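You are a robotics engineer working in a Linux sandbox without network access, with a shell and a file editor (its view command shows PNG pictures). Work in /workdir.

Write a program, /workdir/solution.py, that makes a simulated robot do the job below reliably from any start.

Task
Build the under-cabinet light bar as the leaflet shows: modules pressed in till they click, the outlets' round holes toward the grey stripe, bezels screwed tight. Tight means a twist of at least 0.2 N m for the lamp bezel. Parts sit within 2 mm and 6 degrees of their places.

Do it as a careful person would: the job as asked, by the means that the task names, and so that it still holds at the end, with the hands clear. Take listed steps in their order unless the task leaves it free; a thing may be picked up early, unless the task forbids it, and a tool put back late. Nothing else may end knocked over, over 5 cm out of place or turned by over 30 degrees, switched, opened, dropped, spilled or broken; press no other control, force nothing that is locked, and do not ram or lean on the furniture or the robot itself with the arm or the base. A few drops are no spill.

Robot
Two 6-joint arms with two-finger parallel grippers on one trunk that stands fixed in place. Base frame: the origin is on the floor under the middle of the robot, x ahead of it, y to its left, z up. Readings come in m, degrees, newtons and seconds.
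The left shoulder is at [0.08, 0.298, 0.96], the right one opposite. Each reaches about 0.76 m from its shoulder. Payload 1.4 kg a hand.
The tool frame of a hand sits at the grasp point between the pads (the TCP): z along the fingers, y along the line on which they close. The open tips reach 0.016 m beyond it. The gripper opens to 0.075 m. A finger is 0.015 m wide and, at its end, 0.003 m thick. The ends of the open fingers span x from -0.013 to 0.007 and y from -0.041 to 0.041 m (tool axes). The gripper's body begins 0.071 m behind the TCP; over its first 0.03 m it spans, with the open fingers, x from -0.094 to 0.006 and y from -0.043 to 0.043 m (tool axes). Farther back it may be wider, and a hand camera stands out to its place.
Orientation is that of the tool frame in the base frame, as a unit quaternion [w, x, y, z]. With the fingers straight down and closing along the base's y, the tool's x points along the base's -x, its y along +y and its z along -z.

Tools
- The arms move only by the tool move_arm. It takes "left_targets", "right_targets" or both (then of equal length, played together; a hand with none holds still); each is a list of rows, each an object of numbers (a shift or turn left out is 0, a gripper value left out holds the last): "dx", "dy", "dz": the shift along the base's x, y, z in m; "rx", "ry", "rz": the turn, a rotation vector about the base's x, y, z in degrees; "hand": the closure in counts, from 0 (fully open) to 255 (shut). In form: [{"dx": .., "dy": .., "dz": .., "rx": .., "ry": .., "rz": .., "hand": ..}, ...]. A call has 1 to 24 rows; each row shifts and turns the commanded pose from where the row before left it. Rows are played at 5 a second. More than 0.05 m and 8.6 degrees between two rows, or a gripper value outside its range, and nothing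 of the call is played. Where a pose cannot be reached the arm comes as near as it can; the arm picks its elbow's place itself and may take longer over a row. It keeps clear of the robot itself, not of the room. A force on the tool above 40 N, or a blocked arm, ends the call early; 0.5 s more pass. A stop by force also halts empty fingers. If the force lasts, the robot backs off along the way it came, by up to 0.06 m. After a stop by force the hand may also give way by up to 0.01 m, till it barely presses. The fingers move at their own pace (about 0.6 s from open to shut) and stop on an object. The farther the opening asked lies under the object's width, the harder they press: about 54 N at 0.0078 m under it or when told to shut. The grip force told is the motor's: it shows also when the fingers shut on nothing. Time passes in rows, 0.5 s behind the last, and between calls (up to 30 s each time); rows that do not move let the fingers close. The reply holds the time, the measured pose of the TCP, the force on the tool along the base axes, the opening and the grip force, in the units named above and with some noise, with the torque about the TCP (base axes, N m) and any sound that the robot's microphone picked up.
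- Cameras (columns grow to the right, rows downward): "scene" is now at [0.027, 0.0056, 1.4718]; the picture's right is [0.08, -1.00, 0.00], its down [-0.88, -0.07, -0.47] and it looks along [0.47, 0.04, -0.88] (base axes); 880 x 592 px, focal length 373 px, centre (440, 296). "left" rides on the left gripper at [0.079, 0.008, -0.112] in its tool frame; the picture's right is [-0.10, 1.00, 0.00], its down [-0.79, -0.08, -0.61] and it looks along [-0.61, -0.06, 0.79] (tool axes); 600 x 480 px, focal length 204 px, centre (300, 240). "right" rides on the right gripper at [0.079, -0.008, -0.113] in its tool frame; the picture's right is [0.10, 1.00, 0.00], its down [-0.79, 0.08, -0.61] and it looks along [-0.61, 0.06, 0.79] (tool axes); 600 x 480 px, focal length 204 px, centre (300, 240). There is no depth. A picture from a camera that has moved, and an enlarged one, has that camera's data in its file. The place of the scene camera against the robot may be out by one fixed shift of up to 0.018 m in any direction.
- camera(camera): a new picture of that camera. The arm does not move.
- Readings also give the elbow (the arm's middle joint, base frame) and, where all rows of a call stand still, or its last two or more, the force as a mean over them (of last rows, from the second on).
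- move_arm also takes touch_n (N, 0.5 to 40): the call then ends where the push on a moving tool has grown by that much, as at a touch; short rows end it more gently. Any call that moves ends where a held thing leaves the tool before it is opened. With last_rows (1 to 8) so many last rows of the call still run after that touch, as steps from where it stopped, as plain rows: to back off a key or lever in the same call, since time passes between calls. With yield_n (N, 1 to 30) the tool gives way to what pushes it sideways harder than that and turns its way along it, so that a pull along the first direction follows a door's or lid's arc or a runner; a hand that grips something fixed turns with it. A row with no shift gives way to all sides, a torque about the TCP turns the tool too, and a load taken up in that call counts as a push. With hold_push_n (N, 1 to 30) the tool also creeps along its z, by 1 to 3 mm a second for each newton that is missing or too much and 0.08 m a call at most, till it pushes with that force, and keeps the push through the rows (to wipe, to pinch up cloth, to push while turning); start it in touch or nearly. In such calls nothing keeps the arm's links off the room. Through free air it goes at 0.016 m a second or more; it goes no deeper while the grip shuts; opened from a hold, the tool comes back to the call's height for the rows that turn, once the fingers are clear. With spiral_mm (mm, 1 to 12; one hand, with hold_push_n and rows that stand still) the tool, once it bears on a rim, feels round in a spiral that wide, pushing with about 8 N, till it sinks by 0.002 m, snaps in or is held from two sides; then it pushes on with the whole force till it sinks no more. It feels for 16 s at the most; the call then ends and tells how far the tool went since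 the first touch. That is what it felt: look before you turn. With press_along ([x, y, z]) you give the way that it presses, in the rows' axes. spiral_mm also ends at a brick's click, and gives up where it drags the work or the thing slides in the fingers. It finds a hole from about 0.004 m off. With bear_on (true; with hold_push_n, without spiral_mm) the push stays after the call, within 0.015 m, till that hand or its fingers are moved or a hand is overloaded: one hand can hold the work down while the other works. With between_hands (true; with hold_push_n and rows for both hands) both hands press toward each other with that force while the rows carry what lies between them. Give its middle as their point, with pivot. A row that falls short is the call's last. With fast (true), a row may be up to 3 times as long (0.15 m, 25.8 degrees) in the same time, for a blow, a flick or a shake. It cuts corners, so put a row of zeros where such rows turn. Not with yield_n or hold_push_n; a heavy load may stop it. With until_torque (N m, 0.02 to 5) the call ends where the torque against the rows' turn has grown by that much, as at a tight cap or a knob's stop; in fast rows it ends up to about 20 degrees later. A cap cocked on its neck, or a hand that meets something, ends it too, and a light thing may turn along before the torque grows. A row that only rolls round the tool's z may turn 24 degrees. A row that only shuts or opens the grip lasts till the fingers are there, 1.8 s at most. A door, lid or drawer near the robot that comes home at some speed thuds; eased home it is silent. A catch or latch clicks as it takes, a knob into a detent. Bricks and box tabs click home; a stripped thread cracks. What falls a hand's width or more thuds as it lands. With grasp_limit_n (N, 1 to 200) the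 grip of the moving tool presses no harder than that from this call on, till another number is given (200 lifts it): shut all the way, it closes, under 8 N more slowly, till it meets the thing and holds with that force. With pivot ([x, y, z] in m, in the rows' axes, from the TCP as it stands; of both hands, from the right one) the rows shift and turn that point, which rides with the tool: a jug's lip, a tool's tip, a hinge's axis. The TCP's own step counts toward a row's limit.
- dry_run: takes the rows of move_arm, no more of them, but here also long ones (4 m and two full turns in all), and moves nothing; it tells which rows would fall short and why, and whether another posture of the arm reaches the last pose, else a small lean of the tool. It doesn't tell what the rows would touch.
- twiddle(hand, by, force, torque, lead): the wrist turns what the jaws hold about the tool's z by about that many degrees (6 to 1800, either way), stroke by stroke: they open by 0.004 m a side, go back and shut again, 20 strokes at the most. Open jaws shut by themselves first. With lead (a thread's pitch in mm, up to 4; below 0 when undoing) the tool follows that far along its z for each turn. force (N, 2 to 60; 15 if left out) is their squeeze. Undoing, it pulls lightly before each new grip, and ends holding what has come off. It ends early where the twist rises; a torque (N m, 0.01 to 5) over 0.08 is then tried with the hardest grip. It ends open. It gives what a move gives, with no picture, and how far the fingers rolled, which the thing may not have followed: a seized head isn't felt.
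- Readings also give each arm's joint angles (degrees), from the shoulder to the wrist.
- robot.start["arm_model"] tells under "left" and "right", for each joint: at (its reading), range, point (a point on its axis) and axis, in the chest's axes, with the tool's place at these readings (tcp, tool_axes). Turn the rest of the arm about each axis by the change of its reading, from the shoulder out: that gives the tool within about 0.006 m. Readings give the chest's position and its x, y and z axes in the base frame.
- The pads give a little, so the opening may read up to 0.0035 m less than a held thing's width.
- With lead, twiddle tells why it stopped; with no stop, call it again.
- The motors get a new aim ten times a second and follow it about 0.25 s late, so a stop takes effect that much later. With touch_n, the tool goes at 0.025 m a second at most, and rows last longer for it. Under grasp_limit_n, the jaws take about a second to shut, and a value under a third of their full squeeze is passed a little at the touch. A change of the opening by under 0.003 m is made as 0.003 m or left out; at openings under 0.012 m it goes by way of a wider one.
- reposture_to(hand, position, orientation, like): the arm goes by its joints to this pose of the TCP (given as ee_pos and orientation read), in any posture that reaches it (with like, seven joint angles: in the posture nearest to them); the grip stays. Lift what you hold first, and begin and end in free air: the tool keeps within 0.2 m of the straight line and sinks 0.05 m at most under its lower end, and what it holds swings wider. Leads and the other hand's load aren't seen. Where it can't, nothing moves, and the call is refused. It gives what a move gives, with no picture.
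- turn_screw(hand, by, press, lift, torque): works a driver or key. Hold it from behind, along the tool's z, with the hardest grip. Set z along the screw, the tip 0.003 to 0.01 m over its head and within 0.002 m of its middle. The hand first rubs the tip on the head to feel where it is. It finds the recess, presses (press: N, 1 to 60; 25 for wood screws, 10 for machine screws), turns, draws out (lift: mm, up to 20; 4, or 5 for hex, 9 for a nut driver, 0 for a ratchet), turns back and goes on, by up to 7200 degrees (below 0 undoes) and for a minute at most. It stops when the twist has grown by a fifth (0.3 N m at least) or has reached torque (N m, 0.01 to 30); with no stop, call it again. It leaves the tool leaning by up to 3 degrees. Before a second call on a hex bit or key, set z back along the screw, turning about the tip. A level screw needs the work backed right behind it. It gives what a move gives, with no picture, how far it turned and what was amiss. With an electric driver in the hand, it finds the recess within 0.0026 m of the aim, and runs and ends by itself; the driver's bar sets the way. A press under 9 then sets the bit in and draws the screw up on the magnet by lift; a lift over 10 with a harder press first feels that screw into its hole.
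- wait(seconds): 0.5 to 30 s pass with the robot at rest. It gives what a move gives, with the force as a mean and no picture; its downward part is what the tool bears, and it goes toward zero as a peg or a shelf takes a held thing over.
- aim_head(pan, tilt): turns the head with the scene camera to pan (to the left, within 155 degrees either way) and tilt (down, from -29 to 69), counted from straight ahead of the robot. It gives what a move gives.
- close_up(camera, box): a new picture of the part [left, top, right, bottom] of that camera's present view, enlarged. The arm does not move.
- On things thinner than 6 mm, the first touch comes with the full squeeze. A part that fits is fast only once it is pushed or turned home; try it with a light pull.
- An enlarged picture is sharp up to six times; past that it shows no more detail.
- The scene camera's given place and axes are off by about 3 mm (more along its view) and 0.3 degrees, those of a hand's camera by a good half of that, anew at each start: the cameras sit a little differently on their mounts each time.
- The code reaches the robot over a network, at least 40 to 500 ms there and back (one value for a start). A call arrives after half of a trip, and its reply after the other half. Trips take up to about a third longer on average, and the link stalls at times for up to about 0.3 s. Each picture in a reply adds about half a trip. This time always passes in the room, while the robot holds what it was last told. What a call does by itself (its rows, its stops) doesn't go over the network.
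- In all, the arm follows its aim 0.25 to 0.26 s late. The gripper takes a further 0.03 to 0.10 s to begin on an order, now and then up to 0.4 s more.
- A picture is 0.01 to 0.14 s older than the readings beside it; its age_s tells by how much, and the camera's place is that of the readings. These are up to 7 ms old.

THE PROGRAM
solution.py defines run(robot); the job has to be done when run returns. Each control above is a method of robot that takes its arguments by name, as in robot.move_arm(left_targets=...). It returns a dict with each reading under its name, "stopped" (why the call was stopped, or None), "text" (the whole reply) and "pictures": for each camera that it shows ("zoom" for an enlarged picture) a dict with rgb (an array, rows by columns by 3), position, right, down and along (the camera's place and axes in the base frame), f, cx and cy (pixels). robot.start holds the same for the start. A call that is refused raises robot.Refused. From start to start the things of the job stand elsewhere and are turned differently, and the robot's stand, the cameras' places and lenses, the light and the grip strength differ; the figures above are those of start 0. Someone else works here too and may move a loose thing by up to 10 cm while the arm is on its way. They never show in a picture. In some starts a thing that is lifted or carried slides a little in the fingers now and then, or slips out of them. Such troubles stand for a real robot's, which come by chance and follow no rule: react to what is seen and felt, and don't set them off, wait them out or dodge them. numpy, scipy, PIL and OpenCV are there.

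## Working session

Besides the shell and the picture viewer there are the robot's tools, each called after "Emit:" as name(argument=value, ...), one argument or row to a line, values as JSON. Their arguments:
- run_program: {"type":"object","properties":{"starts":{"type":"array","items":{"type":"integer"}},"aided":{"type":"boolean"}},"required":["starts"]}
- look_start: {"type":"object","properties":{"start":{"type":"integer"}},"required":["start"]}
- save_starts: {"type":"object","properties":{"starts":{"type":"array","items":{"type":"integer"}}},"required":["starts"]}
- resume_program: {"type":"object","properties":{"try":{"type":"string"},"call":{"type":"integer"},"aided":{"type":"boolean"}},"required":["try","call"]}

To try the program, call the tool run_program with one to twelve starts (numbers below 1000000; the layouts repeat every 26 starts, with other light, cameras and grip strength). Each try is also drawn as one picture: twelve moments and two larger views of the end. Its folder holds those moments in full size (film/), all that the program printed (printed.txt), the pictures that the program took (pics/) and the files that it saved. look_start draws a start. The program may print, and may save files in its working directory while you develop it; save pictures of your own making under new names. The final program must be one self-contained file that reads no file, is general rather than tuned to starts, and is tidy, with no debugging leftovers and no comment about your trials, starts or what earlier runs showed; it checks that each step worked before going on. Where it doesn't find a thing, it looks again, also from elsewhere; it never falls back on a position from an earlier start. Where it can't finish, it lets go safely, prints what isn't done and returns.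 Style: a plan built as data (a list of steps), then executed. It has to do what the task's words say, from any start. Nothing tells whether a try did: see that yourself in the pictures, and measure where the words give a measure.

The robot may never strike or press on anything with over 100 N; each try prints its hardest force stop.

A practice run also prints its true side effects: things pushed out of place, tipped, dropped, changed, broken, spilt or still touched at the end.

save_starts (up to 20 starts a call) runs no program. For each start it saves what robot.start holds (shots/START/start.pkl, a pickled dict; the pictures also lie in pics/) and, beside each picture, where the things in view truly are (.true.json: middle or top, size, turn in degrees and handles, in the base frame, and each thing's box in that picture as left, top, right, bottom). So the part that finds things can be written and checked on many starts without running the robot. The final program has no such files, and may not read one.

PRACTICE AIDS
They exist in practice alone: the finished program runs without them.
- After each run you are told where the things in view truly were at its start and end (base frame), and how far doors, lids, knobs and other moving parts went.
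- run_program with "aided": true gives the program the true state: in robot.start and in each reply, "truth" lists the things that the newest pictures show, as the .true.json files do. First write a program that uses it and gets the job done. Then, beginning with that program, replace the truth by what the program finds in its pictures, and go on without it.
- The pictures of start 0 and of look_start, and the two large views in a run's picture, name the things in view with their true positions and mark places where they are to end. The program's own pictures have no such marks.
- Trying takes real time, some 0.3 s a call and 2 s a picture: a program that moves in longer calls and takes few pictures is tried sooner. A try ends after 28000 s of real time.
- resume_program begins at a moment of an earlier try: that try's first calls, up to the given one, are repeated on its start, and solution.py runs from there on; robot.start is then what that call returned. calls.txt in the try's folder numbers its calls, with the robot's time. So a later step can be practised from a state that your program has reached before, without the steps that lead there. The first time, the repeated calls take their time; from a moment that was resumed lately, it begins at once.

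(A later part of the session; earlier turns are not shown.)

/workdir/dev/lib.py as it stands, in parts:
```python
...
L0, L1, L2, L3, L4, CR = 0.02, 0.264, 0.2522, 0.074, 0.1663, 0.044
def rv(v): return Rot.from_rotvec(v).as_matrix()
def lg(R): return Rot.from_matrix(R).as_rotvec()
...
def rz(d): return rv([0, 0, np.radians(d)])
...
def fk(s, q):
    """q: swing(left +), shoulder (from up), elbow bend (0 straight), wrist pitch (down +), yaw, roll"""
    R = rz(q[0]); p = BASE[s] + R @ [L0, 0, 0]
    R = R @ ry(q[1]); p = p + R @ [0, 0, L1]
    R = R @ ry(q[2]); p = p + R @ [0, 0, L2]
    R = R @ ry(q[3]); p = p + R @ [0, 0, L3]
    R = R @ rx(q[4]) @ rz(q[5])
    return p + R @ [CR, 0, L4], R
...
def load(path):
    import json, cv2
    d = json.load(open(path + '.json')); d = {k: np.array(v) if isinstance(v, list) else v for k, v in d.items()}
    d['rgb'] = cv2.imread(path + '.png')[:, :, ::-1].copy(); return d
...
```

Emit:
run_program(
  starts=[0,1,2],
)

```text
start 0: the program ran to its end; ended at 100 s after 65 calls; force stops 0; side effects: none; picture: runs/009_start0/film.png
truly, at the start (base frame, m): reflector middle [0.64, 0.439, 0.746], turned 83.0 degrees; frosted lens middle [0.233, -0.004, 0.746], turned -53.0 degrees; reflector middle [0.545, 0.397, 0.746], turned 177.0 degrees; frosted lens middle [0.401, 0.008, 0.746], turned 61.0 degrees; reflector middle [0.423, -0.074, 0.746], turned 30.0 degrees; frosted lens middle [0.473, -0.243, 0.746], turned -138.0 degrees; end cover middle [0.666, -0.216, 0.755], turned 18.0 degrees; end cover middle [0.319, 0.384, 0.755], turned -103.0 degrees; lamp module middle [0.428, 0.439, 0.75], turned 69.0 degrees; lamp bezel middle [0.645, 0.313, 0.759], turned -62.0 degrees; lamp module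 middle [0.445, 0.112, 0.75], turned 93.0 degrees; lamp bezel middle [0.359, 0.244, 0.759], turned 144.0 degrees; lamp module middle [0.641, 0.231, 0.75], turned 41.0 degrees; lamp bezel middle [0.645, 0.058, 0.759], turned -21.0 degrees; outlet module middle [0.569, -0.187, 0.756], turned -15.0 degrees; outlet module middle [0.433, -0.147, 0.756], turned -127.0 degrees
truly, at the end (base frame, m): frosted lens middle [0.233, -0.004, 0.746], turned -53.0 degrees; frosted lens middle [0.401, 0.008, 0.746], turned 61.0 degrees; reflector middle [0.423, -0.074, 0.746], turned 30.0 degrees; frosted lens middle [0.473, -0.243, 0.746], turned -138.0 degrees; end cover middle [0.666, -0.216, 0.755], turned 18.0 degrees; end cover middle [0.319, 0.384, 0.755], turned -103.0 degrees; lamp module middle [0.428, 0.439, 0.75], turned 69.0 degrees; lamp bezel middle [0.645, 0.313, 0.759], turned -62.0 degrees; lamp module middle [0.445, 0.112, 0.75], turned 93.0 degrees; lamp bezel middle [0.359, 0.244, 0.759], turned 144.0 degrees; lamp module middle [0.641, 0.231, 0.75], turned 41.0 degrees; lamp bezel middle [0.645, 0.058, 0.759], turned -21.0 degrees; outlet module middle [0.569, -0.187, 0.756], turned -15.0 degrees; outlet module middle [0.433, -0.147, 0.756], turned -127.0 degrees; charger module middle [0.302, -0.002, 0.756], turned 7.0 degrees; switch module middle [0.65, -0.032, 0.756], turned -97.0 degrees
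time_s: 6.9
left_ee_pos: [0.5235, 0.0994, 0.8653]
left_orientation: [0.186, 0.093, 0.978, -0.02]
left_ft_force: [-8.9, 3.4, -1.6]
left_mean force: [-8.89, 3.55, -0.88]
left_ft_torque: [-0.04, 0.05, -0.07]
left_finger_gap: 0.075
left_grip_force: 0.1
left_joint angles: [23.8, 45.9, 0.0, 66.6, 46.4, 94.4, 12.2]
left_elbow: [0.252, 0.2151, 1.144]
right_ee_pos: [0.2266, -0.5403, 0.9384]
right_orientation: [0.042, 0.456, 0.889, -0.027]
right_ft_force: [0.7, -0.7, 2.3]
right_mean force: [0.03, -0.34, 2.35]
right_ft_torque: [0.04, 0.08, 0.02]
right_finger_gap: 0.075
right_grip_force: 0.0
right_joint angles: [-54.9, 9.3, 0.0, 103.2, 61.7, 90.6, -0.6]
right_elbow: [0.0959, -0.3509, 1.2199]
left joints allow a turn about the tool's z of: [130.0, -100.0]
chest position: [0.0002, -0.0001, 0.96]
chest axes: [[1.0, 0.0, 0.0], [0.0, 1.0, 0.0], [0.0, 0.0, 1.0]]
head pan, tilt: [4.4, 61.7]

start 1: the program ran to its end; ended at 120 s after 65 calls; force stops 0; side effects: none; picture: runs/009_start1/film.png
truly, at the start (base frame, m): reflector middle [0.427, 0.264, 0.746], turned -72.0 degrees; frosted lens middle [0.337, -0.138, 0.746], turned -119.0 degrees; reflector middle [0.622, 0.212, 0.746], turned 98.0 degrees; frosted lens middle [0.317, -0.206, 0.746], turned -95.0 degrees; reflector middle [0.581, -0.207, 0.746], turned 59.0 degrees; frosted lens middle [0.415, -0.195, 0.746], turned -36.0 degrees; end cover middle [0.312, 0.017, 0.755], turned 107.0 degrees; end cover middle [0.637, 0.263, 0.755], turned 91.0 degrees; lamp module middle [0.361, -0.04, 0.75], turned -91.0 degrees; lamp bezel middle [0.629, 0.144, 0.759], turned 2.0 degrees; lamp module middle [0.384, 0.101, 0.75], turned -170.0 degrees; lamp bezel middle [0.342, 0.264, 0.759], turned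 133.0 degrees; lamp module middle [0.493, 0.352, 0.75], turned 146.0 degrees; lamp bezel middle [0.596, 0.388, 0.759], turned 149.0 degrees; outlet module middle [0.428, 0.032, 0.756], turned -33.0 degrees; outlet module middle [0.663, -0.23, 0.756], turned 78.0 degrees
truly, at the end (base frame, m): reflector middle [0.427, 0.264, 0.746], turned -72.0 degrees; frosted lens middle [0.337, -0.138, 0.746], turned -119.0 degrees; reflector middle [0.622, 0.212, 0.746], turned 98.0 degrees; frosted lens middle [0.317, -0.206, 0.746], turned -95.0 degrees; reflector middle [0.581, -0.207, 0.746], turned 59.0 degrees; frosted lens middle [0.415, -0.195, 0.746], turned -36.0 degrees; end cover middle [0.312, 0.017, 0.755], turned 107.0 degrees; end cover middle [0.637, 0.263, 0.755], turned 91.0 degrees; lamp module middle [0.361, -0.04, 0.75], turned -91.0 degrees; lamp bezel middle [0.629, 0.144, 0.759], turned 2.0 degrees; lamp module middle [0.384, 0.101, 0.75], turned -170.0 degrees; lamp bezel middle [0.342, 0.264, 0.759], turned 133.0 degrees; lamp module middle [0.493, 0.352, 0.75], turned 146.0 degrees; outlet module middle [0.428, 0.032, 0.756], turned -33.0 degrees; outlet module middle [0.663, -0.23, 0.756], turned 78.0 degrees; charger module middle [0.485, -0.262, 0.756], turned 95.0 degrees
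time_s: 8.4
left_ee_pos: [0.5214, 0.1009, 0.8646]
left_orientation: [0.182, 0.092, 0.979, -0.02]
left_ft_force: [-8.8, 2.6, -0.3]
left_mean force: [-7.87, 3.19, -0.98]
left_ft_torque: [0.04, 0.11, -0.02]
left_finger_gap: 0.0751
left_grip_force: 0.0
left_joint angles: [23.8, 45.6, 0.0, 67.2, 46.5, 94.4, 12.2]
left_elbow: [0.2509, 0.2161, 1.1448]
right_ee_pos: [0.227, -0.5387, 0.93]
right_orientation: [0.028, 0.465, 0.884, -0.021]
right_ft_force: [3.2, -4.0, 1.2]
right_mean force: [3.1, -3.96, 0.86]
right_ft_torque: [0.03, 0.05, -0.06]
right_finger_gap: 0.0751
right_grip_force: 0.1
right_joint angles: [-54.8, 11.1, 0.0, 103.2, 61.8, 90.7, 0.8]
right_elbow: [0.1012, -0.3581, 1.2192]
left joints allow a turn about the tool's z of: [130.0, -100.0]
chest position: [0.0, 0.0001, 0.96]
chest axes: [[1.0, 0.0, 0.0], [0.0, 1.0, 0.0], [0.0, 0.0, 1.0]]
head pan, tilt: [5.8, 65.3]

start 2: the program ran to its end; ended at 104 s after 65 calls; force stops 0; side effects: none; picture: runs/009_start2/film.png
truly, at the start (base frame, m): reflector middle [0.409, 0.112, 0.746], turned 146.0 degrees; frosted lens middle [0.334, 0.121, 0.746], turned 175.0 degrees; reflector middle [0.348, 0.378, 0.746], turned -11.0 degrees; frosted lens middle [0.689, -0.333, 0.746], turned -129.0 degrees; reflector middle [0.635, -0.1, 0.746], turned -156.0 degrees; frosted lens middle [0.526, -0.29, 0.746], turned 104.0 degrees; end cover middle [0.352, -0.298, 0.755], turned 178.0 degrees; end cover middle [0.609, 0.316, 0.755], turned -180.0 degrees; lamp module middle [0.296, 0.295, 0.75], turned -118.0 degrees; lamp bezel middle [0.64, 0.16, 0.759], turned 173.0 degrees; lamp module middle [0.439, 0.259, 0.75], turned -12.0 degrees; lamp bezel middle [0.302, 0.031, 0.759], turned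 91.0 degrees; lamp module middle [0.478, 0.332, 0.75], turned 26.0 degrees; lamp bezel middle [0.629, 0.018, 0.759], turned -9.0 degrees; outlet module middle [0.411, -0.03, 0.756], turned -103.0 degrees; outlet module middle [0.636, -0.192, 0.756], turned 151.0 degrees
truly, at the end (base frame, m): reflector middle [0.409, 0.112, 0.746], turned 146.0 degrees; frosted lens middle [0.334, 0.121, 0.746], turned 175.0 degrees; reflector middle [0.348, 0.378, 0.746], turned -11.0 degrees; frosted lens middle [0.689, -0.333, 0.746], turned -129.0 degrees; reflector middle [0.635, -0.1, 0.746], turned -156.0 degrees; frosted lens middle [0.526, -0.29, 0.746], turned 104.0 degrees; end cover middle [0.352, -0.298, 0.755], turned 178.0 degrees; end cover middle [0.609, 0.316, 0.755], turned -180.0 degrees; lamp module middle [0.296, 0.295, 0.75], turned -118.0 degrees; lamp bezel middle [0.64, 0.16, 0.759], turned 173.0 degrees; lamp module middle [0.439, 0.259, 0.75], turned -12.0 degrees; lamp bezel middle [0.302, 0.031, 0.759], turned 91.0 degrees; lamp module middle [0.478, 0.332, 0.75], turned 26.0 degrees; lamp bezel middle [0.629, 0.018, 0.759], turned -9.0 degrees; outlet module middle [0.411, -0.03, 0.756], turned -103.0 degrees; outlet module middle [0.636, -0.192, 0.756], turned 151.0 degrees
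time_s: 7.8
left_ee_pos: [0.524, 0.0996, 0.8649]
left_orientation: [0.184, 0.095, 0.978, -0.02]
left_ft_force: [-8.7, 3.8, -1.0]
left_mean force: [-8.23, 3.28, -0.97]
left_ft_torque: [0.0, 0.08, -0.07]
left_finger_gap: 0.075
left_grip_force: 0.0
left_joint angles: [23.8, 46.2, 0.0, 66.3, 46.7, 94.4, 11.8]
left_elbow: [0.2529, 0.215, 1.1429]
right_ee_pos: [0.227, -0.5421, 0.9295]
right_orientation: [0.028, 0.464, 0.885, -0.021]
right_ft_force: [2.9, -3.5, 0.7]
right_mean force: [2.76, -3.98, 1.23]
right_ft_torque: [0.01, 0.12, 0.01]
right_finger_gap: 0.075
right_grip_force: 0.1
right_joint angles: [-55.1, 11.6, 0.0, 102.8, 61.6, 90.6, 0.2]
right_elbow: [0.1019, -0.36, 1.2188]
left joints allow a turn about the tool's z of: [130.0, -100.0]
chest position: [-0.0, 0.0001, 0.96]
chest axes: [[1.0, 0.0, 0.0], [0.0, 1.0, 0.0], [0.0, 0.0, 1.0]]
head pan, tilt: [8.3, 59.6]
```

```bash
cd /workdir && python - <<'E'
import pickle,sys
sys.path.insert(0,'/workdir/dev')
from lib import *
np.set_printoptions(precision=2)
log=pickle.load(open('runs/009_start0/log.pkl','rb'))
q0=log[0][2]; p0=log[0][4]
for l in log: print(l[0][:2],'q',l[2]-q0,'qc-q',l[3]-l[2],'p',((l[4]-p0)*1000).round(1),'F',np.array(l[7]).round(0))
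for s in (1,2):
    log=pickle.load(open(f'runs/009_start{s}/log.pkl','rb'))
    for i in (0,3,17,19,39,41,61,63): l=log[i]; print(s,l[0],l[3]-l[2])
E
```

```text
st q [0. 0. 0. 0. 0. 0.] qc-q [ 0.21  1.4  -1.19 -0.54 -0.58 -0.53] p [0. 0. 0.] F [-9.  4. -1.]
wa q [ 0.03  0.21 -0.41  0.31  0.03 -0.09] qc-q [ 0.18  1.19 -0.78 -0.85 -0.61 -0.44] p [0.4 0.  0.1] F [-9.  4. -1.]
wa q [ 0.03  0.26 -0.48  0.22 -0.01 -0.09] qc-q [ 0.18  1.14 -0.71 -0.76 -0.57 -0.44] p [ 1.  -0.2  0.1] F [-8.  4. -1.]
wa q [ 0.04  0.33 -0.63  0.3  -0.01 -0.07] qc-q [ 0.17  1.07 -0.56 -0.83 -0.58 -0.46] p [ 1.3 -0.2  0.2] F [-8.  3. -1.]
st q [ 0.06  0.34 -0.68  0.35 -0.   -0.06] qc-q [ 0.25  0.76 -0.2  -0.68 -0.38 -0.27] p [ 1.4 -0.1  0.4] F [-3.  1.  0.]
st q [ 0.11  0.28 -0.59  0.26  0.12 -0.03] qc-q [ 0.3   0.52  0.   -0.4  -0.31 -0.1 ] p [1.4 0.  0.4] F [-1. -0.  1.]
st q [ 0.23  0.13 -0.37  0.08  0.14  0.1 ] qc-q [ 0.28  0.37  0.08 -0.01 -0.12 -0.03] p [1.8 1.1 0.7] F [ 4. -2.  1.]
st q [ 0.35  0.15 -0.41  0.21  0.19  0.08] qc-q [0.26 0.05 0.43 0.05 0.03 0.19] p [1.8 2.  0.7] F [ 3. -2.  1.]
st q [0.43 0.12 0.31 0.14 0.15 0.02] qc-q [ 0.28 -0.22  0.    0.32  0.26  0.45] p [-0.8  4.  -2.7] F [ 4. -2.  1.]
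st q [0.43 0.08 0.37 0.12 0.18 0.13] qc-q [ 0.38 -0.48  0.25  0.55  0.44  0.54] p [-0.9  4.1 -2.7] F [ 2. -2. -0.]
st q [0.48 0.06 0.37 0.14 0.19 0.18] qc-q [ 0.43 -0.76  0.54  0.73  0.62  0.69] p [-0.8  4.5 -2.5] F [ 5. -3.  1.]
st q [0.62 0.07 0.45 0.83 0.39 0.36] qc-q [ 0.39 -1.07  0.76  0.23  0.63  0.71] p [-3.6  6.6 -3.6] F [ 5. -3. -0.]
st q [0.84 0.03 0.86 0.74 0.8  0.6 ] qc-q [ 0.27 -1.33  0.65  0.53  0.42  0.67] p [-4.7  8.  -5.2] F [ 7. -4.  0.]
st q [0.84 0.03 1.48 0.95 0.85 0.79] qc-q [ 0.37 -1.63  0.33  0.52  0.56  0.68] p [-8.4  9.6 -8.5] F [ 6. -3. -0.]
st q [ 0.91 -0.33  1.66  1.09  1.    0.95] qc-q [ 0.4  -1.57  0.45  0.57  0.61  0.72] p [-9.1 10.2 -6.5] F [ 8. -4. -1.]
st q [ 0.95 -0.42  1.86  1.1   1.05  0.98] qc-q [ 0.46 -1.78  0.56  0.77  0.77  0.89] p [-9.8 10.7 -6.7] F [ 7. -4. -1.]
st q [ 1.11 -0.71  1.89  1.42  1.28  1.33] qc-q [ 0.4  -1.79  0.83  0.65  0.74  0.74] p [-10.4  12.   -4.7] F [ 8. -4. -0.]
st q [ 1.23 -1.    2.19  1.58  1.51  1.53] qc-q [ 0.38 -1.79  0.82  0.68  0.71  0.74] p [-11.8  13.2  -3.9] F [ 8. -5.  0.]
wa q [ 1.25 -1.1   2.39  1.49  1.51  1.55] qc-q [ 0.36 -1.7   0.62  0.78  0.7   0.72] p [-12.1  13.5  -4. ] F [ 8. -4. -0.]
wa q [ 1.25 -1.13  2.43  1.47  1.51  1.54] qc-q [ 0.36 -1.67  0.58  0.79  0.7   0.73] p [-12.2  13.5  -4. ] F [ 8. -4. -0.]
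st q [ 1.26 -1.1   2.4   1.69  1.58  1.54] qc-q [ 0.25 -1.4   0.32  0.37  0.44  0.53] p [-13.   13.7  -4.2] F [ 4. -2. -1.]
st q [ 1.26 -1.08  2.32  2.01  1.53  1.52] qc-q [ 0.15 -1.12  0.09 -0.15  0.28  0.35] p [-13.9  14.2  -4.2] F [-0. -0. -2.]
st q [ 1.16 -1.13  2.43  1.86  1.38  1.58] qc-q [ 0.15 -0.77 -0.32 -0.2   0.24  0.09] p [-13.9  13.8  -4.2] F [-2.  1. -2.]
st q [ 1.15 -1.09  2.16  1.85  1.42  1.57] qc-q [ 0.06 -0.51 -0.35 -0.38 -0.01 -0.1 ] p [-12.7  13.1  -3.2] F [-5.  2. -2.]
st q [ 1.05 -1.06  2.03  1.84  1.36  1.49] qc-q [ 0.06 -0.24 -0.52 -0.58 -0.14 -0.22] p [-12.4  12.2  -2.8] F [-1.  1. -1.]
st q [ 1.02 -1.06  2.04  1.59  1.39  1.45] qc-q [-0.01  0.06 -0.82 -0.52 -0.38 -0.38] p [-11.6  11.4  -2.7] F [-2.  1. -1.]
st q [ 1.03 -1.01  1.94  1.64  1.4   1.46] qc-q [-0.12  0.31 -1.03 -0.78 -0.58 -0.59] p [-11.4  11.4  -2.6] F [-5.  2. -1.]
st q [ 1.   -1.07  1.6   1.42  1.37  1.01] qc-q [-0.19  0.67 -0.98 -0.75 -0.75 -0.34] p [-9.   9.9 -0.3] F [-6.  3. -1.]
st q [ 0.97 -1.04  1.51  1.03  1.22  1.02] qc-q [-0.26  0.94 -1.2  -0.56 -0.81 -0.55] p [-7.1  9.2  0.2] F [-6.  3. -1.]
st q [ 0.91 -1.09  1.23  0.93  1.07  1.  ] qc-q [-0.3   1.29 -1.22 -0.66 -0.86 -0.73] p [-5.4  8.4  2.1] F [-8.  4. -1.]
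st q [ 0.86 -0.95  0.97  0.73  0.86  0.42] qc-q [-0.35  1.45 -1.26 -0.67 -0.84 -0.35] p [-3.7  7.4  2.4] F [-8.  4. -1.]
st q [ 0.65 -0.58  0.78  0.46  0.31  0.45] qc-q [-0.24  1.38 -1.37 -0.59 -0.49 -0.58] p [-2.4  6.7  0.5] F [-9.  4. -1.]
st q [ 0.67 -0.16  0.15  0.52  0.39  0.45] qc-q [-0.36  1.26 -1.04 -0.86 -0.77 -0.78] p [-0.5  5.8  0.1] F [-9.  4. -1.]
st q [ 0.55 -0.06  0.04  0.12  0.11 -0.18] qc-q [-0.34  1.46 -1.23 -0.66 -0.69 -0.35] p [1.2 4.3 0.2] F [-8.  4. -0.]
st q [ 0.53  0.54 -0.66  0.07  0.17 -0.19] qc-q [-0.42  1.16 -0.83 -0.8  -0.96 -0.54] p [ 3.5  2.9 -1.2] F [-9.  5. -1.]
st q [ 0.27  0.78 -0.75 -0.15 -0.42 -0.34] qc-q [-0.26  1.22 -1.04 -0.79 -0.57 -0.59] p [ 4.1  1.9 -2.6] F [-8.  4. -1.]
st q [ 0.24  1.08 -1.33 -0.22 -0.43 -0.35] qc-q [-0.33  1.22 -0.76 -0.91 -0.76 -0.78] p [ 6.4  0.6 -2.1] F [-8.  4. -0.]
st q [ 0.17  1.43 -1.6  -0.73 -0.7  -0.92] qc-q [-0.36  1.17 -0.78 -0.61 -0.68 -0.41] p [ 9.  -0.8 -3.2] F [-7.  4. -1.]
st q [ 0.05  1.8  -2.13 -0.74 -0.92 -1.  ] qc-q [-0.34  1.1  -0.55 -0.8  -0.66 -0.53] p [10.6 -2.1 -3.6] F [-9.  4. -1.]
st q [ 0.01  1.79 -2.03 -1.05 -1.03 -1.12] qc-q [-0.4   1.41 -0.96 -0.69 -0.76 -0.61] p [11.3 -2.5 -3.8] F [-7.  4.  0.]
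wa q [-0.01  1.86 -2.12 -1.02 -1.04 -1.14] qc-q [-0.38  1.34 -0.87 -0.72 -0.75 -0.59] p [11.4 -2.8 -3.9] F [-7.  4. -0.]
wa q [ 0.01  1.86 -2.12 -1.08 -0.9  -1.02] qc-q [-0.4   1.34 -0.86 -0.65 -0.88 -0.71] p [11.6 -3.  -3.9] F [-7.  4.  0.]
st q [-0.01  1.84 -2.15 -1.24 -1.   -1.12] qc-q [-0.28  1.06 -0.54 -0.29 -0.58 -0.41] p [12.4 -3.3 -3.4] F [-3.  2.  0.]
st q [-0.01  1.84 -2.17 -1.22 -1.   -1.12] qc-q [-0.18  0.76 -0.22 -0.11 -0.38 -0.21] p [12.4 -3.3 -3.3] F [1. 1. 1.]
st q [ 0.03  1.93 -2.33 -1.05 -0.93 -0.98] qc-q [-0.12  0.37  0.24 -0.08 -0.25 -0.15] p [12.4 -3.  -3.4] F [-0.  1.  0.]
st q [ 0.06  1.86 -2.23 -1.08 -0.94 -1.07] qc-q [-0.05  0.14  0.44  0.14 -0.04  0.14] p [12.3 -2.7 -3.3] F [ 3. -1.  1.]
st q [ 0.08  1.86 -2.15 -1.13 -1.04 -1.03] qc-q [ 0.03 -0.16  0.66  0.4   0.26  0.3 ] p [12.3 -2.2 -3.7] F [ 3. -1.  1.]
st q [ 0.18  1.82 -1.76 -1.15 -0.9  -0.99] qc-q [ 0.03 -0.42  0.57  0.61  0.31  0.46] p [10.9 -1.  -5.4] F [ 5. -2.  1.]
st q [ 0.26  1.83 -1.54 -1.06 -0.76 -0.95] qc-q [ 0.05 -0.73  0.66  0.72  0.38  0.62] p [ 9.7 -0.1 -6.7] F [ 6. -3.  0.]
st q [ 0.3   1.71 -0.55 -1.21 -0.67 -0.51] qc-q [ 0.11 -0.91 -0.03  1.07  0.48  0.38] p [  6.1   1.9 -10.7] F [ 6. -3.  0.]
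st q [ 0.32  1.68 -0.32 -0.89 -0.34 -0.34] qc-q [ 0.19 -1.18  0.03  0.95  0.35  0.41] p [  3.6   2.3 -11.9] F [ 6. -3. -0.]
st q [ 0.35  1.76 -0.33 -0.36 -0.26 -0.37] qc-q [ 0.26 -1.56  0.34  0.63  0.48  0.64] p [  1.5   3.2 -12.9] F [ 7. -4. -0.]
st q [ 0.38  1.43  0.23 -0.39 -0.18 -0.36] qc-q [ 0.33 -1.53  0.08  0.85  0.6   0.83] p [ -0.4   4.1 -13. ] F [ 8. -4. -0.]
st q [ 0.46  1.49  0.15  0.18  0.04 -0.23] qc-q [ 0.35 -1.89  0.46  0.48  0.58  0.9 ] p [ -2.3   5.1 -13.5] F [ 5. -3. -1.]
st q [0.55 1.03 0.33 0.21 0.14 0.08] qc-q [ 0.36 -1.73  0.59  0.65  0.67  0.79] p [ -2.2   5.8 -10.5] F [ 7. -4. -0.]
st q [0.6  0.89 0.23 0.54 0.25 0.46] qc-q [ 0.41 -1.89  0.98  0.52  0.76  0.61] p [-2.7  6.5 -9.1] F [ 8. -4. -0.]
st q [0.62 0.38 1.   0.49 0.37 0.68] qc-q [ 0.49 -1.68  0.51  0.77  0.85  0.59] p [-5.2  7.6 -8.7] F [ 8. -4. -0.]
st q [0.68 0.03 1.32 0.6  0.54 0.82] qc-q [ 0.53 -1.62  0.49  0.87  0.87  0.65] p [-6.5  8.2 -7.4] F [ 8. -4. -0.]
st q [ 0.86 -0.09  1.58  1.19  0.96  1.02] qc-q [ 0.45 -1.81  0.54  0.47  0.65  0.65] p [-9.6 10.1 -8.1] F [ 5. -3. -1.]
st q [ 1.01 -0.37  1.51  1.52  1.03  1.27] qc-q [ 0.4  -1.83  0.9   0.34  0.79  0.6 ] p [-9.7 11.5 -5.7] F [ 8. -4. -0.]
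st q [ 1.2  -1.02  2.46  1.44  1.51  1.38] qc-q [ 0.31 -1.48  0.25  0.62  0.51  0.69] p [-12.6  13.1  -5. ] F [ 7. -4. -0.]
st q [ 1.26 -1.13  2.58  1.77  1.64  1.51] qc-q [ 0.35 -1.67  0.43  0.49  0.57  0.76] p [-14.2  14.   -4.9] F [ 5. -3. -1.]
wa q [ 1.28 -1.16  2.59  1.79  1.65  1.53] qc-q [ 0.33 -1.64  0.42  0.47  0.57  0.74] p [-14.2  14.2  -4.7] F [ 6. -3. -1.]
wa q [ 1.3  -1.21  2.65  1.78  1.66  1.55] qc-q [ 0.31 -1.59  0.36  0.48  0.56  0.72] p [-14.3  14.4  -4.6] F [ 6. -3. -1.]
1 start [ 0.09  1.56 -1.55 -0.78 -0.74 -0.47]
1 wait [ 0.07  1.53 -1.48 -0.6  -0.66 -0.4 ]
1 step [ 0.52 -1.69  0.55  1.04  0.85  0.38]
1 wait [ 0.45 -1.54  0.44  1.01  0.83  0.31]
1 step [-0.39  1.25 -0.65 -1.03 -0.53 -0.4 ]
1 wait [-0.31  1.21 -0.64 -0.9  -0.46 -0.35]
1 step [ 0.53 -1.49  0.39  1.03  0.75  0.41]
1 wait [ 0.47 -1.5   0.45  0.88  0.7   0.36]
2 start [ 0.14  1.04 -0.61 -0.96 -0.72 -0.79]
2 wait [ 0.09  0.97 -0.48 -0.91 -0.68 -0.74]
2 step [ 0.42 -1.28 -0.23  1.27  0.47  0.59]
2 wait [ 0.37 -1.28 -0.14  1.08  0.42  0.55]
2 step [-0.4   0.98 -0.45 -1.12 -0.84 -1.04]
2 wait [-0.39  1.02 -0.48 -0.99 -0.91 -1.02]
2 step [ 0.52 -1.81  0.67  0.73  0.68  0.66]
2 wait [ 0.48 -1.7   0.55  0.74  0.69  0.73]
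```

```bash
cd /workdir
python - <<'E'
import pickle,numpy as np
np.set_printoptions(precision=4,suppress=True,linewidth=200)
for f in ('/tmp/cams.pkl','/tmp/cal.pkl'):
    d=pickle.load(open(f,'rb')); print(type(d))
    def show(d,k=0):
        if k>3: return
        if isinstance(d,dict):
            print(' '*k,'dict',list(d)[:8]); show(next(iter(d.values())),k+1)
        elif isinstance(d,(list,tuple)):
            print(' '*k,type(d).__name__,len(d),[ (type(x).__name__,getattr(x,'shape','')) for x in d[:7]]); 
            if len(d)>7: show(d[0],k+1)
            else:
                for x in d: print(' '*k,str(x)[:300])
        else: print(' '*k,d)
    show(d)
E
```

```text
<class 'dict'>
 dict [1, 3, 5, 7, 9, 11, 13, 15]
  dict ['position', 'right', 'down', 'along', 'f', 'cx', 'cy', 'age_s']
   [0.2498 0.3869 0.9308]
<class 'dict'>
 dict [(0, 'left'), (0, 'right'), (8, 'left'), (8, 'right'), (11, 'left'), (11, 'right')]
  list 22 [('tuple', ''), ('tuple', ''), ('tuple', ''), ('tuple', ''), ('tuple', ''), ('tuple', ''), ('tuple', '')]
   tuple 7 [('ndarray', (6,)), ('ndarray', (6,)), ('ndarray', (3,)), ('ndarray', (3, 3)), ('float64', ()), ('float64', ()), ('dict', '')]
   [-18.3735  52.4176  38.1093  80.849   25.6844  73.1586]
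   [-18.5157  53.4447  37.3044  81.1851  26.5737  73.8768]
   [0.5292 0.1002 0.8758]
   [[ 0.0883  0.9958  0.0222]
 [ 0.9013 -0.0704 -0.4275]
 [-0.4241  0.0578 -0.9037]]
   1.0
   0.2855355908482208
   {'stopped': None, 'text': "time_s: 10.8\nleft_ee_pos: [0.5286, 0.1084, 0.8774]\nleft_orientation: [0.167, 0.708, 0.666, -0.163]\nleft_ft_force: [-7.2, 1.8, -1.0]\nleft_mean force: [-8.15, 2.58, -1.14]\nleft_ft_torque: [0.05, -0.01, 0.05]\nleft_finger_gap: 0.075\nleft_grip_force: 0.0\nleft_joint angl
```

```bash
cd /workdir && cat > /tmp/cal2.py <<'E'
import pickle,sys
sys.path.insert(0,'/workdir/dev')
from lib import *
from scipy.optimize import least_squares
np.set_printoptions(precision=2)
D=pickle.load(open('/tmp/cal.pkl','rb'))
BAND=np.array([.38,1.5,.8,.72,.7,.62])
def grav(s,q):
    # torque of unit masses
    def U(q):
        p,R=fk(s,q); a=np.radians(q[1]); b=a+np.radians(q[2]); c=b+np.radians(q[3])
        e=L1*np.cos(a); w=e+L2*np.cos(b); h=(p-R@[CR,0,0.09])[2]
        return 1.0*e*0.5+1.0*(e+w)*0.5+0.6*w+0.8*h
    return np.array([(U(q)-U(q+np.eye(6)[j]*0.01))/np.radians(0.01) for j in range(6)])
def run(opts,verbose=False):
  tot=[]
  for st in (0,8,11):
    data={s:[d for d in D[st,s] if d[4]>0.6 and d[5]<0.6] for s in ('left','right')}
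    G={s:[grav(s,d[0]) for d in data[s]] for s in data}
    N=36
    sig=np.r_[[2]*6,[0.002]*3,[0.15]*3,np.array([0,1,1,3,3,0])*opts.get('sag',0)+1e-6,[opts.get('hy',1e-6)]*6,[opts.get('ecc',1e-6)]*12]
    def res(x,raw=False):
        out=[]
        for k,s in enumerate(data):
            y=x[3+k*N:3+(k+1)*N]
            for d,g in zip(data[s],G[s]):
                q=d[0]; u=np.clip((d[1]-q)/BAND,-1,1)
                p,R=fk(s,q+y[:6]+y[12:18]*g+y[18:24]*u+y[24:30]*np.sin(np.radians(q))+y[30:36]*np.cos(np.radians(q)))
                c=np.array([0.079,0,-0.112])
                Rm=R@rv(np.radians(y[9:12])); pc=p+R@(c+y[6:9]); pm=pc-Rm@c
                A=rz(x[2]); o=np.array([0.55,0.03,0])
                pt=A@(d[2]-o)+o+[x[0],x[1],0]; Rt=A@d[3]
                out.append(np.r_[(pm-pt)*1000,np.degrees(lg(Rm@Rt.T))])
        out=np.array(out)
        if raw: return out
        return np.r_[(out/[.8,.8,.8,.2,.2,.2]).ravel(),x[3:]/np.r_[sig,sig],x[2]/1]
    r=least_squares(res,np.zeros(3+2*N),x_scale=np.r_[1e-3,1e-3,0.1,sig,sig],loss='soft_l1',max_nfev=12)
    o=res(r.x,True); tot.append(o)
    if verbose:
        print(st,'housing',r.x[:3]*[1000,1000,1],len(o))
        for k in range(2):
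            y=r.x[3+k*N:3+(k+1)*N]; print('  dq',y[:6],'mount',y[6:9]*1000,y[9:12],'sag',y[13:17],'hy',y[18:24])
  o=np.concatenate(tot); print(opts,'rms',np.sqrt((o**2).mean(0)),'med',np.median(abs(o),0))
run({}); run({'sag':1}); run({'sag':1,'hy':0.3},True); run({'sag':1,'hy':0.3,'ecc':0.7})
E
time python /tmp/cal2.py
```

```text
{} rms [2.11 6.53 3.89 0.82 0.69 0.43] med [0.83 1.18 0.95 0.21 0.15 0.15]
{'sag': 1} rms [1.91 6.52 3.89 0.83 0.69 0.43] med [0.86 1.1  0.86 0.18 0.16 0.16]
0 housing [-6.11 -0.94 -0.81] 43
  dq [-1.47 -0.54  0.01  0.06 -1.45  0.79] mount [-2.68 -0.45 -0.37] [-0.3   0.02  0.01] sag [ 0.73  0.08 -2.14  1.01] hy [-0.2  -0.12 -0.12 -0.16 -0.08 -0.12]
  dq [ 0.78 -0.69  1.07  0.16  2.79 -2.61] mount [-3.37 -1.58  2.65] [0.16 0.18 0.01] sag [0.17 0.28 6.05 1.43] hy [-0.12 -0.17 -0.18  0.08 -0.05 -0.13]
8 housing [-2.5   2.25 -0.12] 43
  dq [ 0.12  2.69 -3.7   3.29 -0.92  1.21] mount [-2.79  0.59  0.23] [ 0.01  0.18 -0.  ] sag [-0.05 -0.45  0.98 -0.05] hy [-0.29  0.01  0.09 -0.18  0.01 -0.2 ]
  dq [ 0.26 -0.6   0.05 -1.64  0.75 -1.2 ] mount [ 1.    1.01 -2.56] [-0.14  0.05 -0.02] sag [0.63 0.24 1.6  1.13] hy [-0.17 -0.1  -0.1  -0.15 -0.08 -0.14]
11 housing [-0.26 -0.6   0.26] 43
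  dq [-0.61 -0.39 -0.    0.03 -1.42  1.97] mount [-0.37 -1.12 -1.09] [-0.25  0.08  0.02] sag [ 0.46  0.59  2.16 -0.3 ] hy [-0.19 -0.07 -0.01 -0.03 -0.05 -0.08]
  dq [ 0.24 -0.01 -0.1  -0.34  0.03 -3.05] mount [-2.56  0.5  -1.29] [ 0.04  0.07 -0.02] sag [0.49 0.25 3.21 2.58] hy [-0.19 -0.07 -0.04 -0.03 -0.06 -0.18]
{'sag': 1, 'hy': 0.3} rms [1.82 6.59 3.86 0.82 0.67 0.42] med [0.78 0.67 0.82 0.19 0.16 0.11]
{'sag': 1, 'hy': 0.3, 'ecc': 0.7} rms [1.6  6.45 3.86 0.83 0.66 0.41] med [0.6  0.64 0.71 0.16 0.16 0.11]
real	0m54.548s
user	1m6.173s
sys	0m0.147s
```

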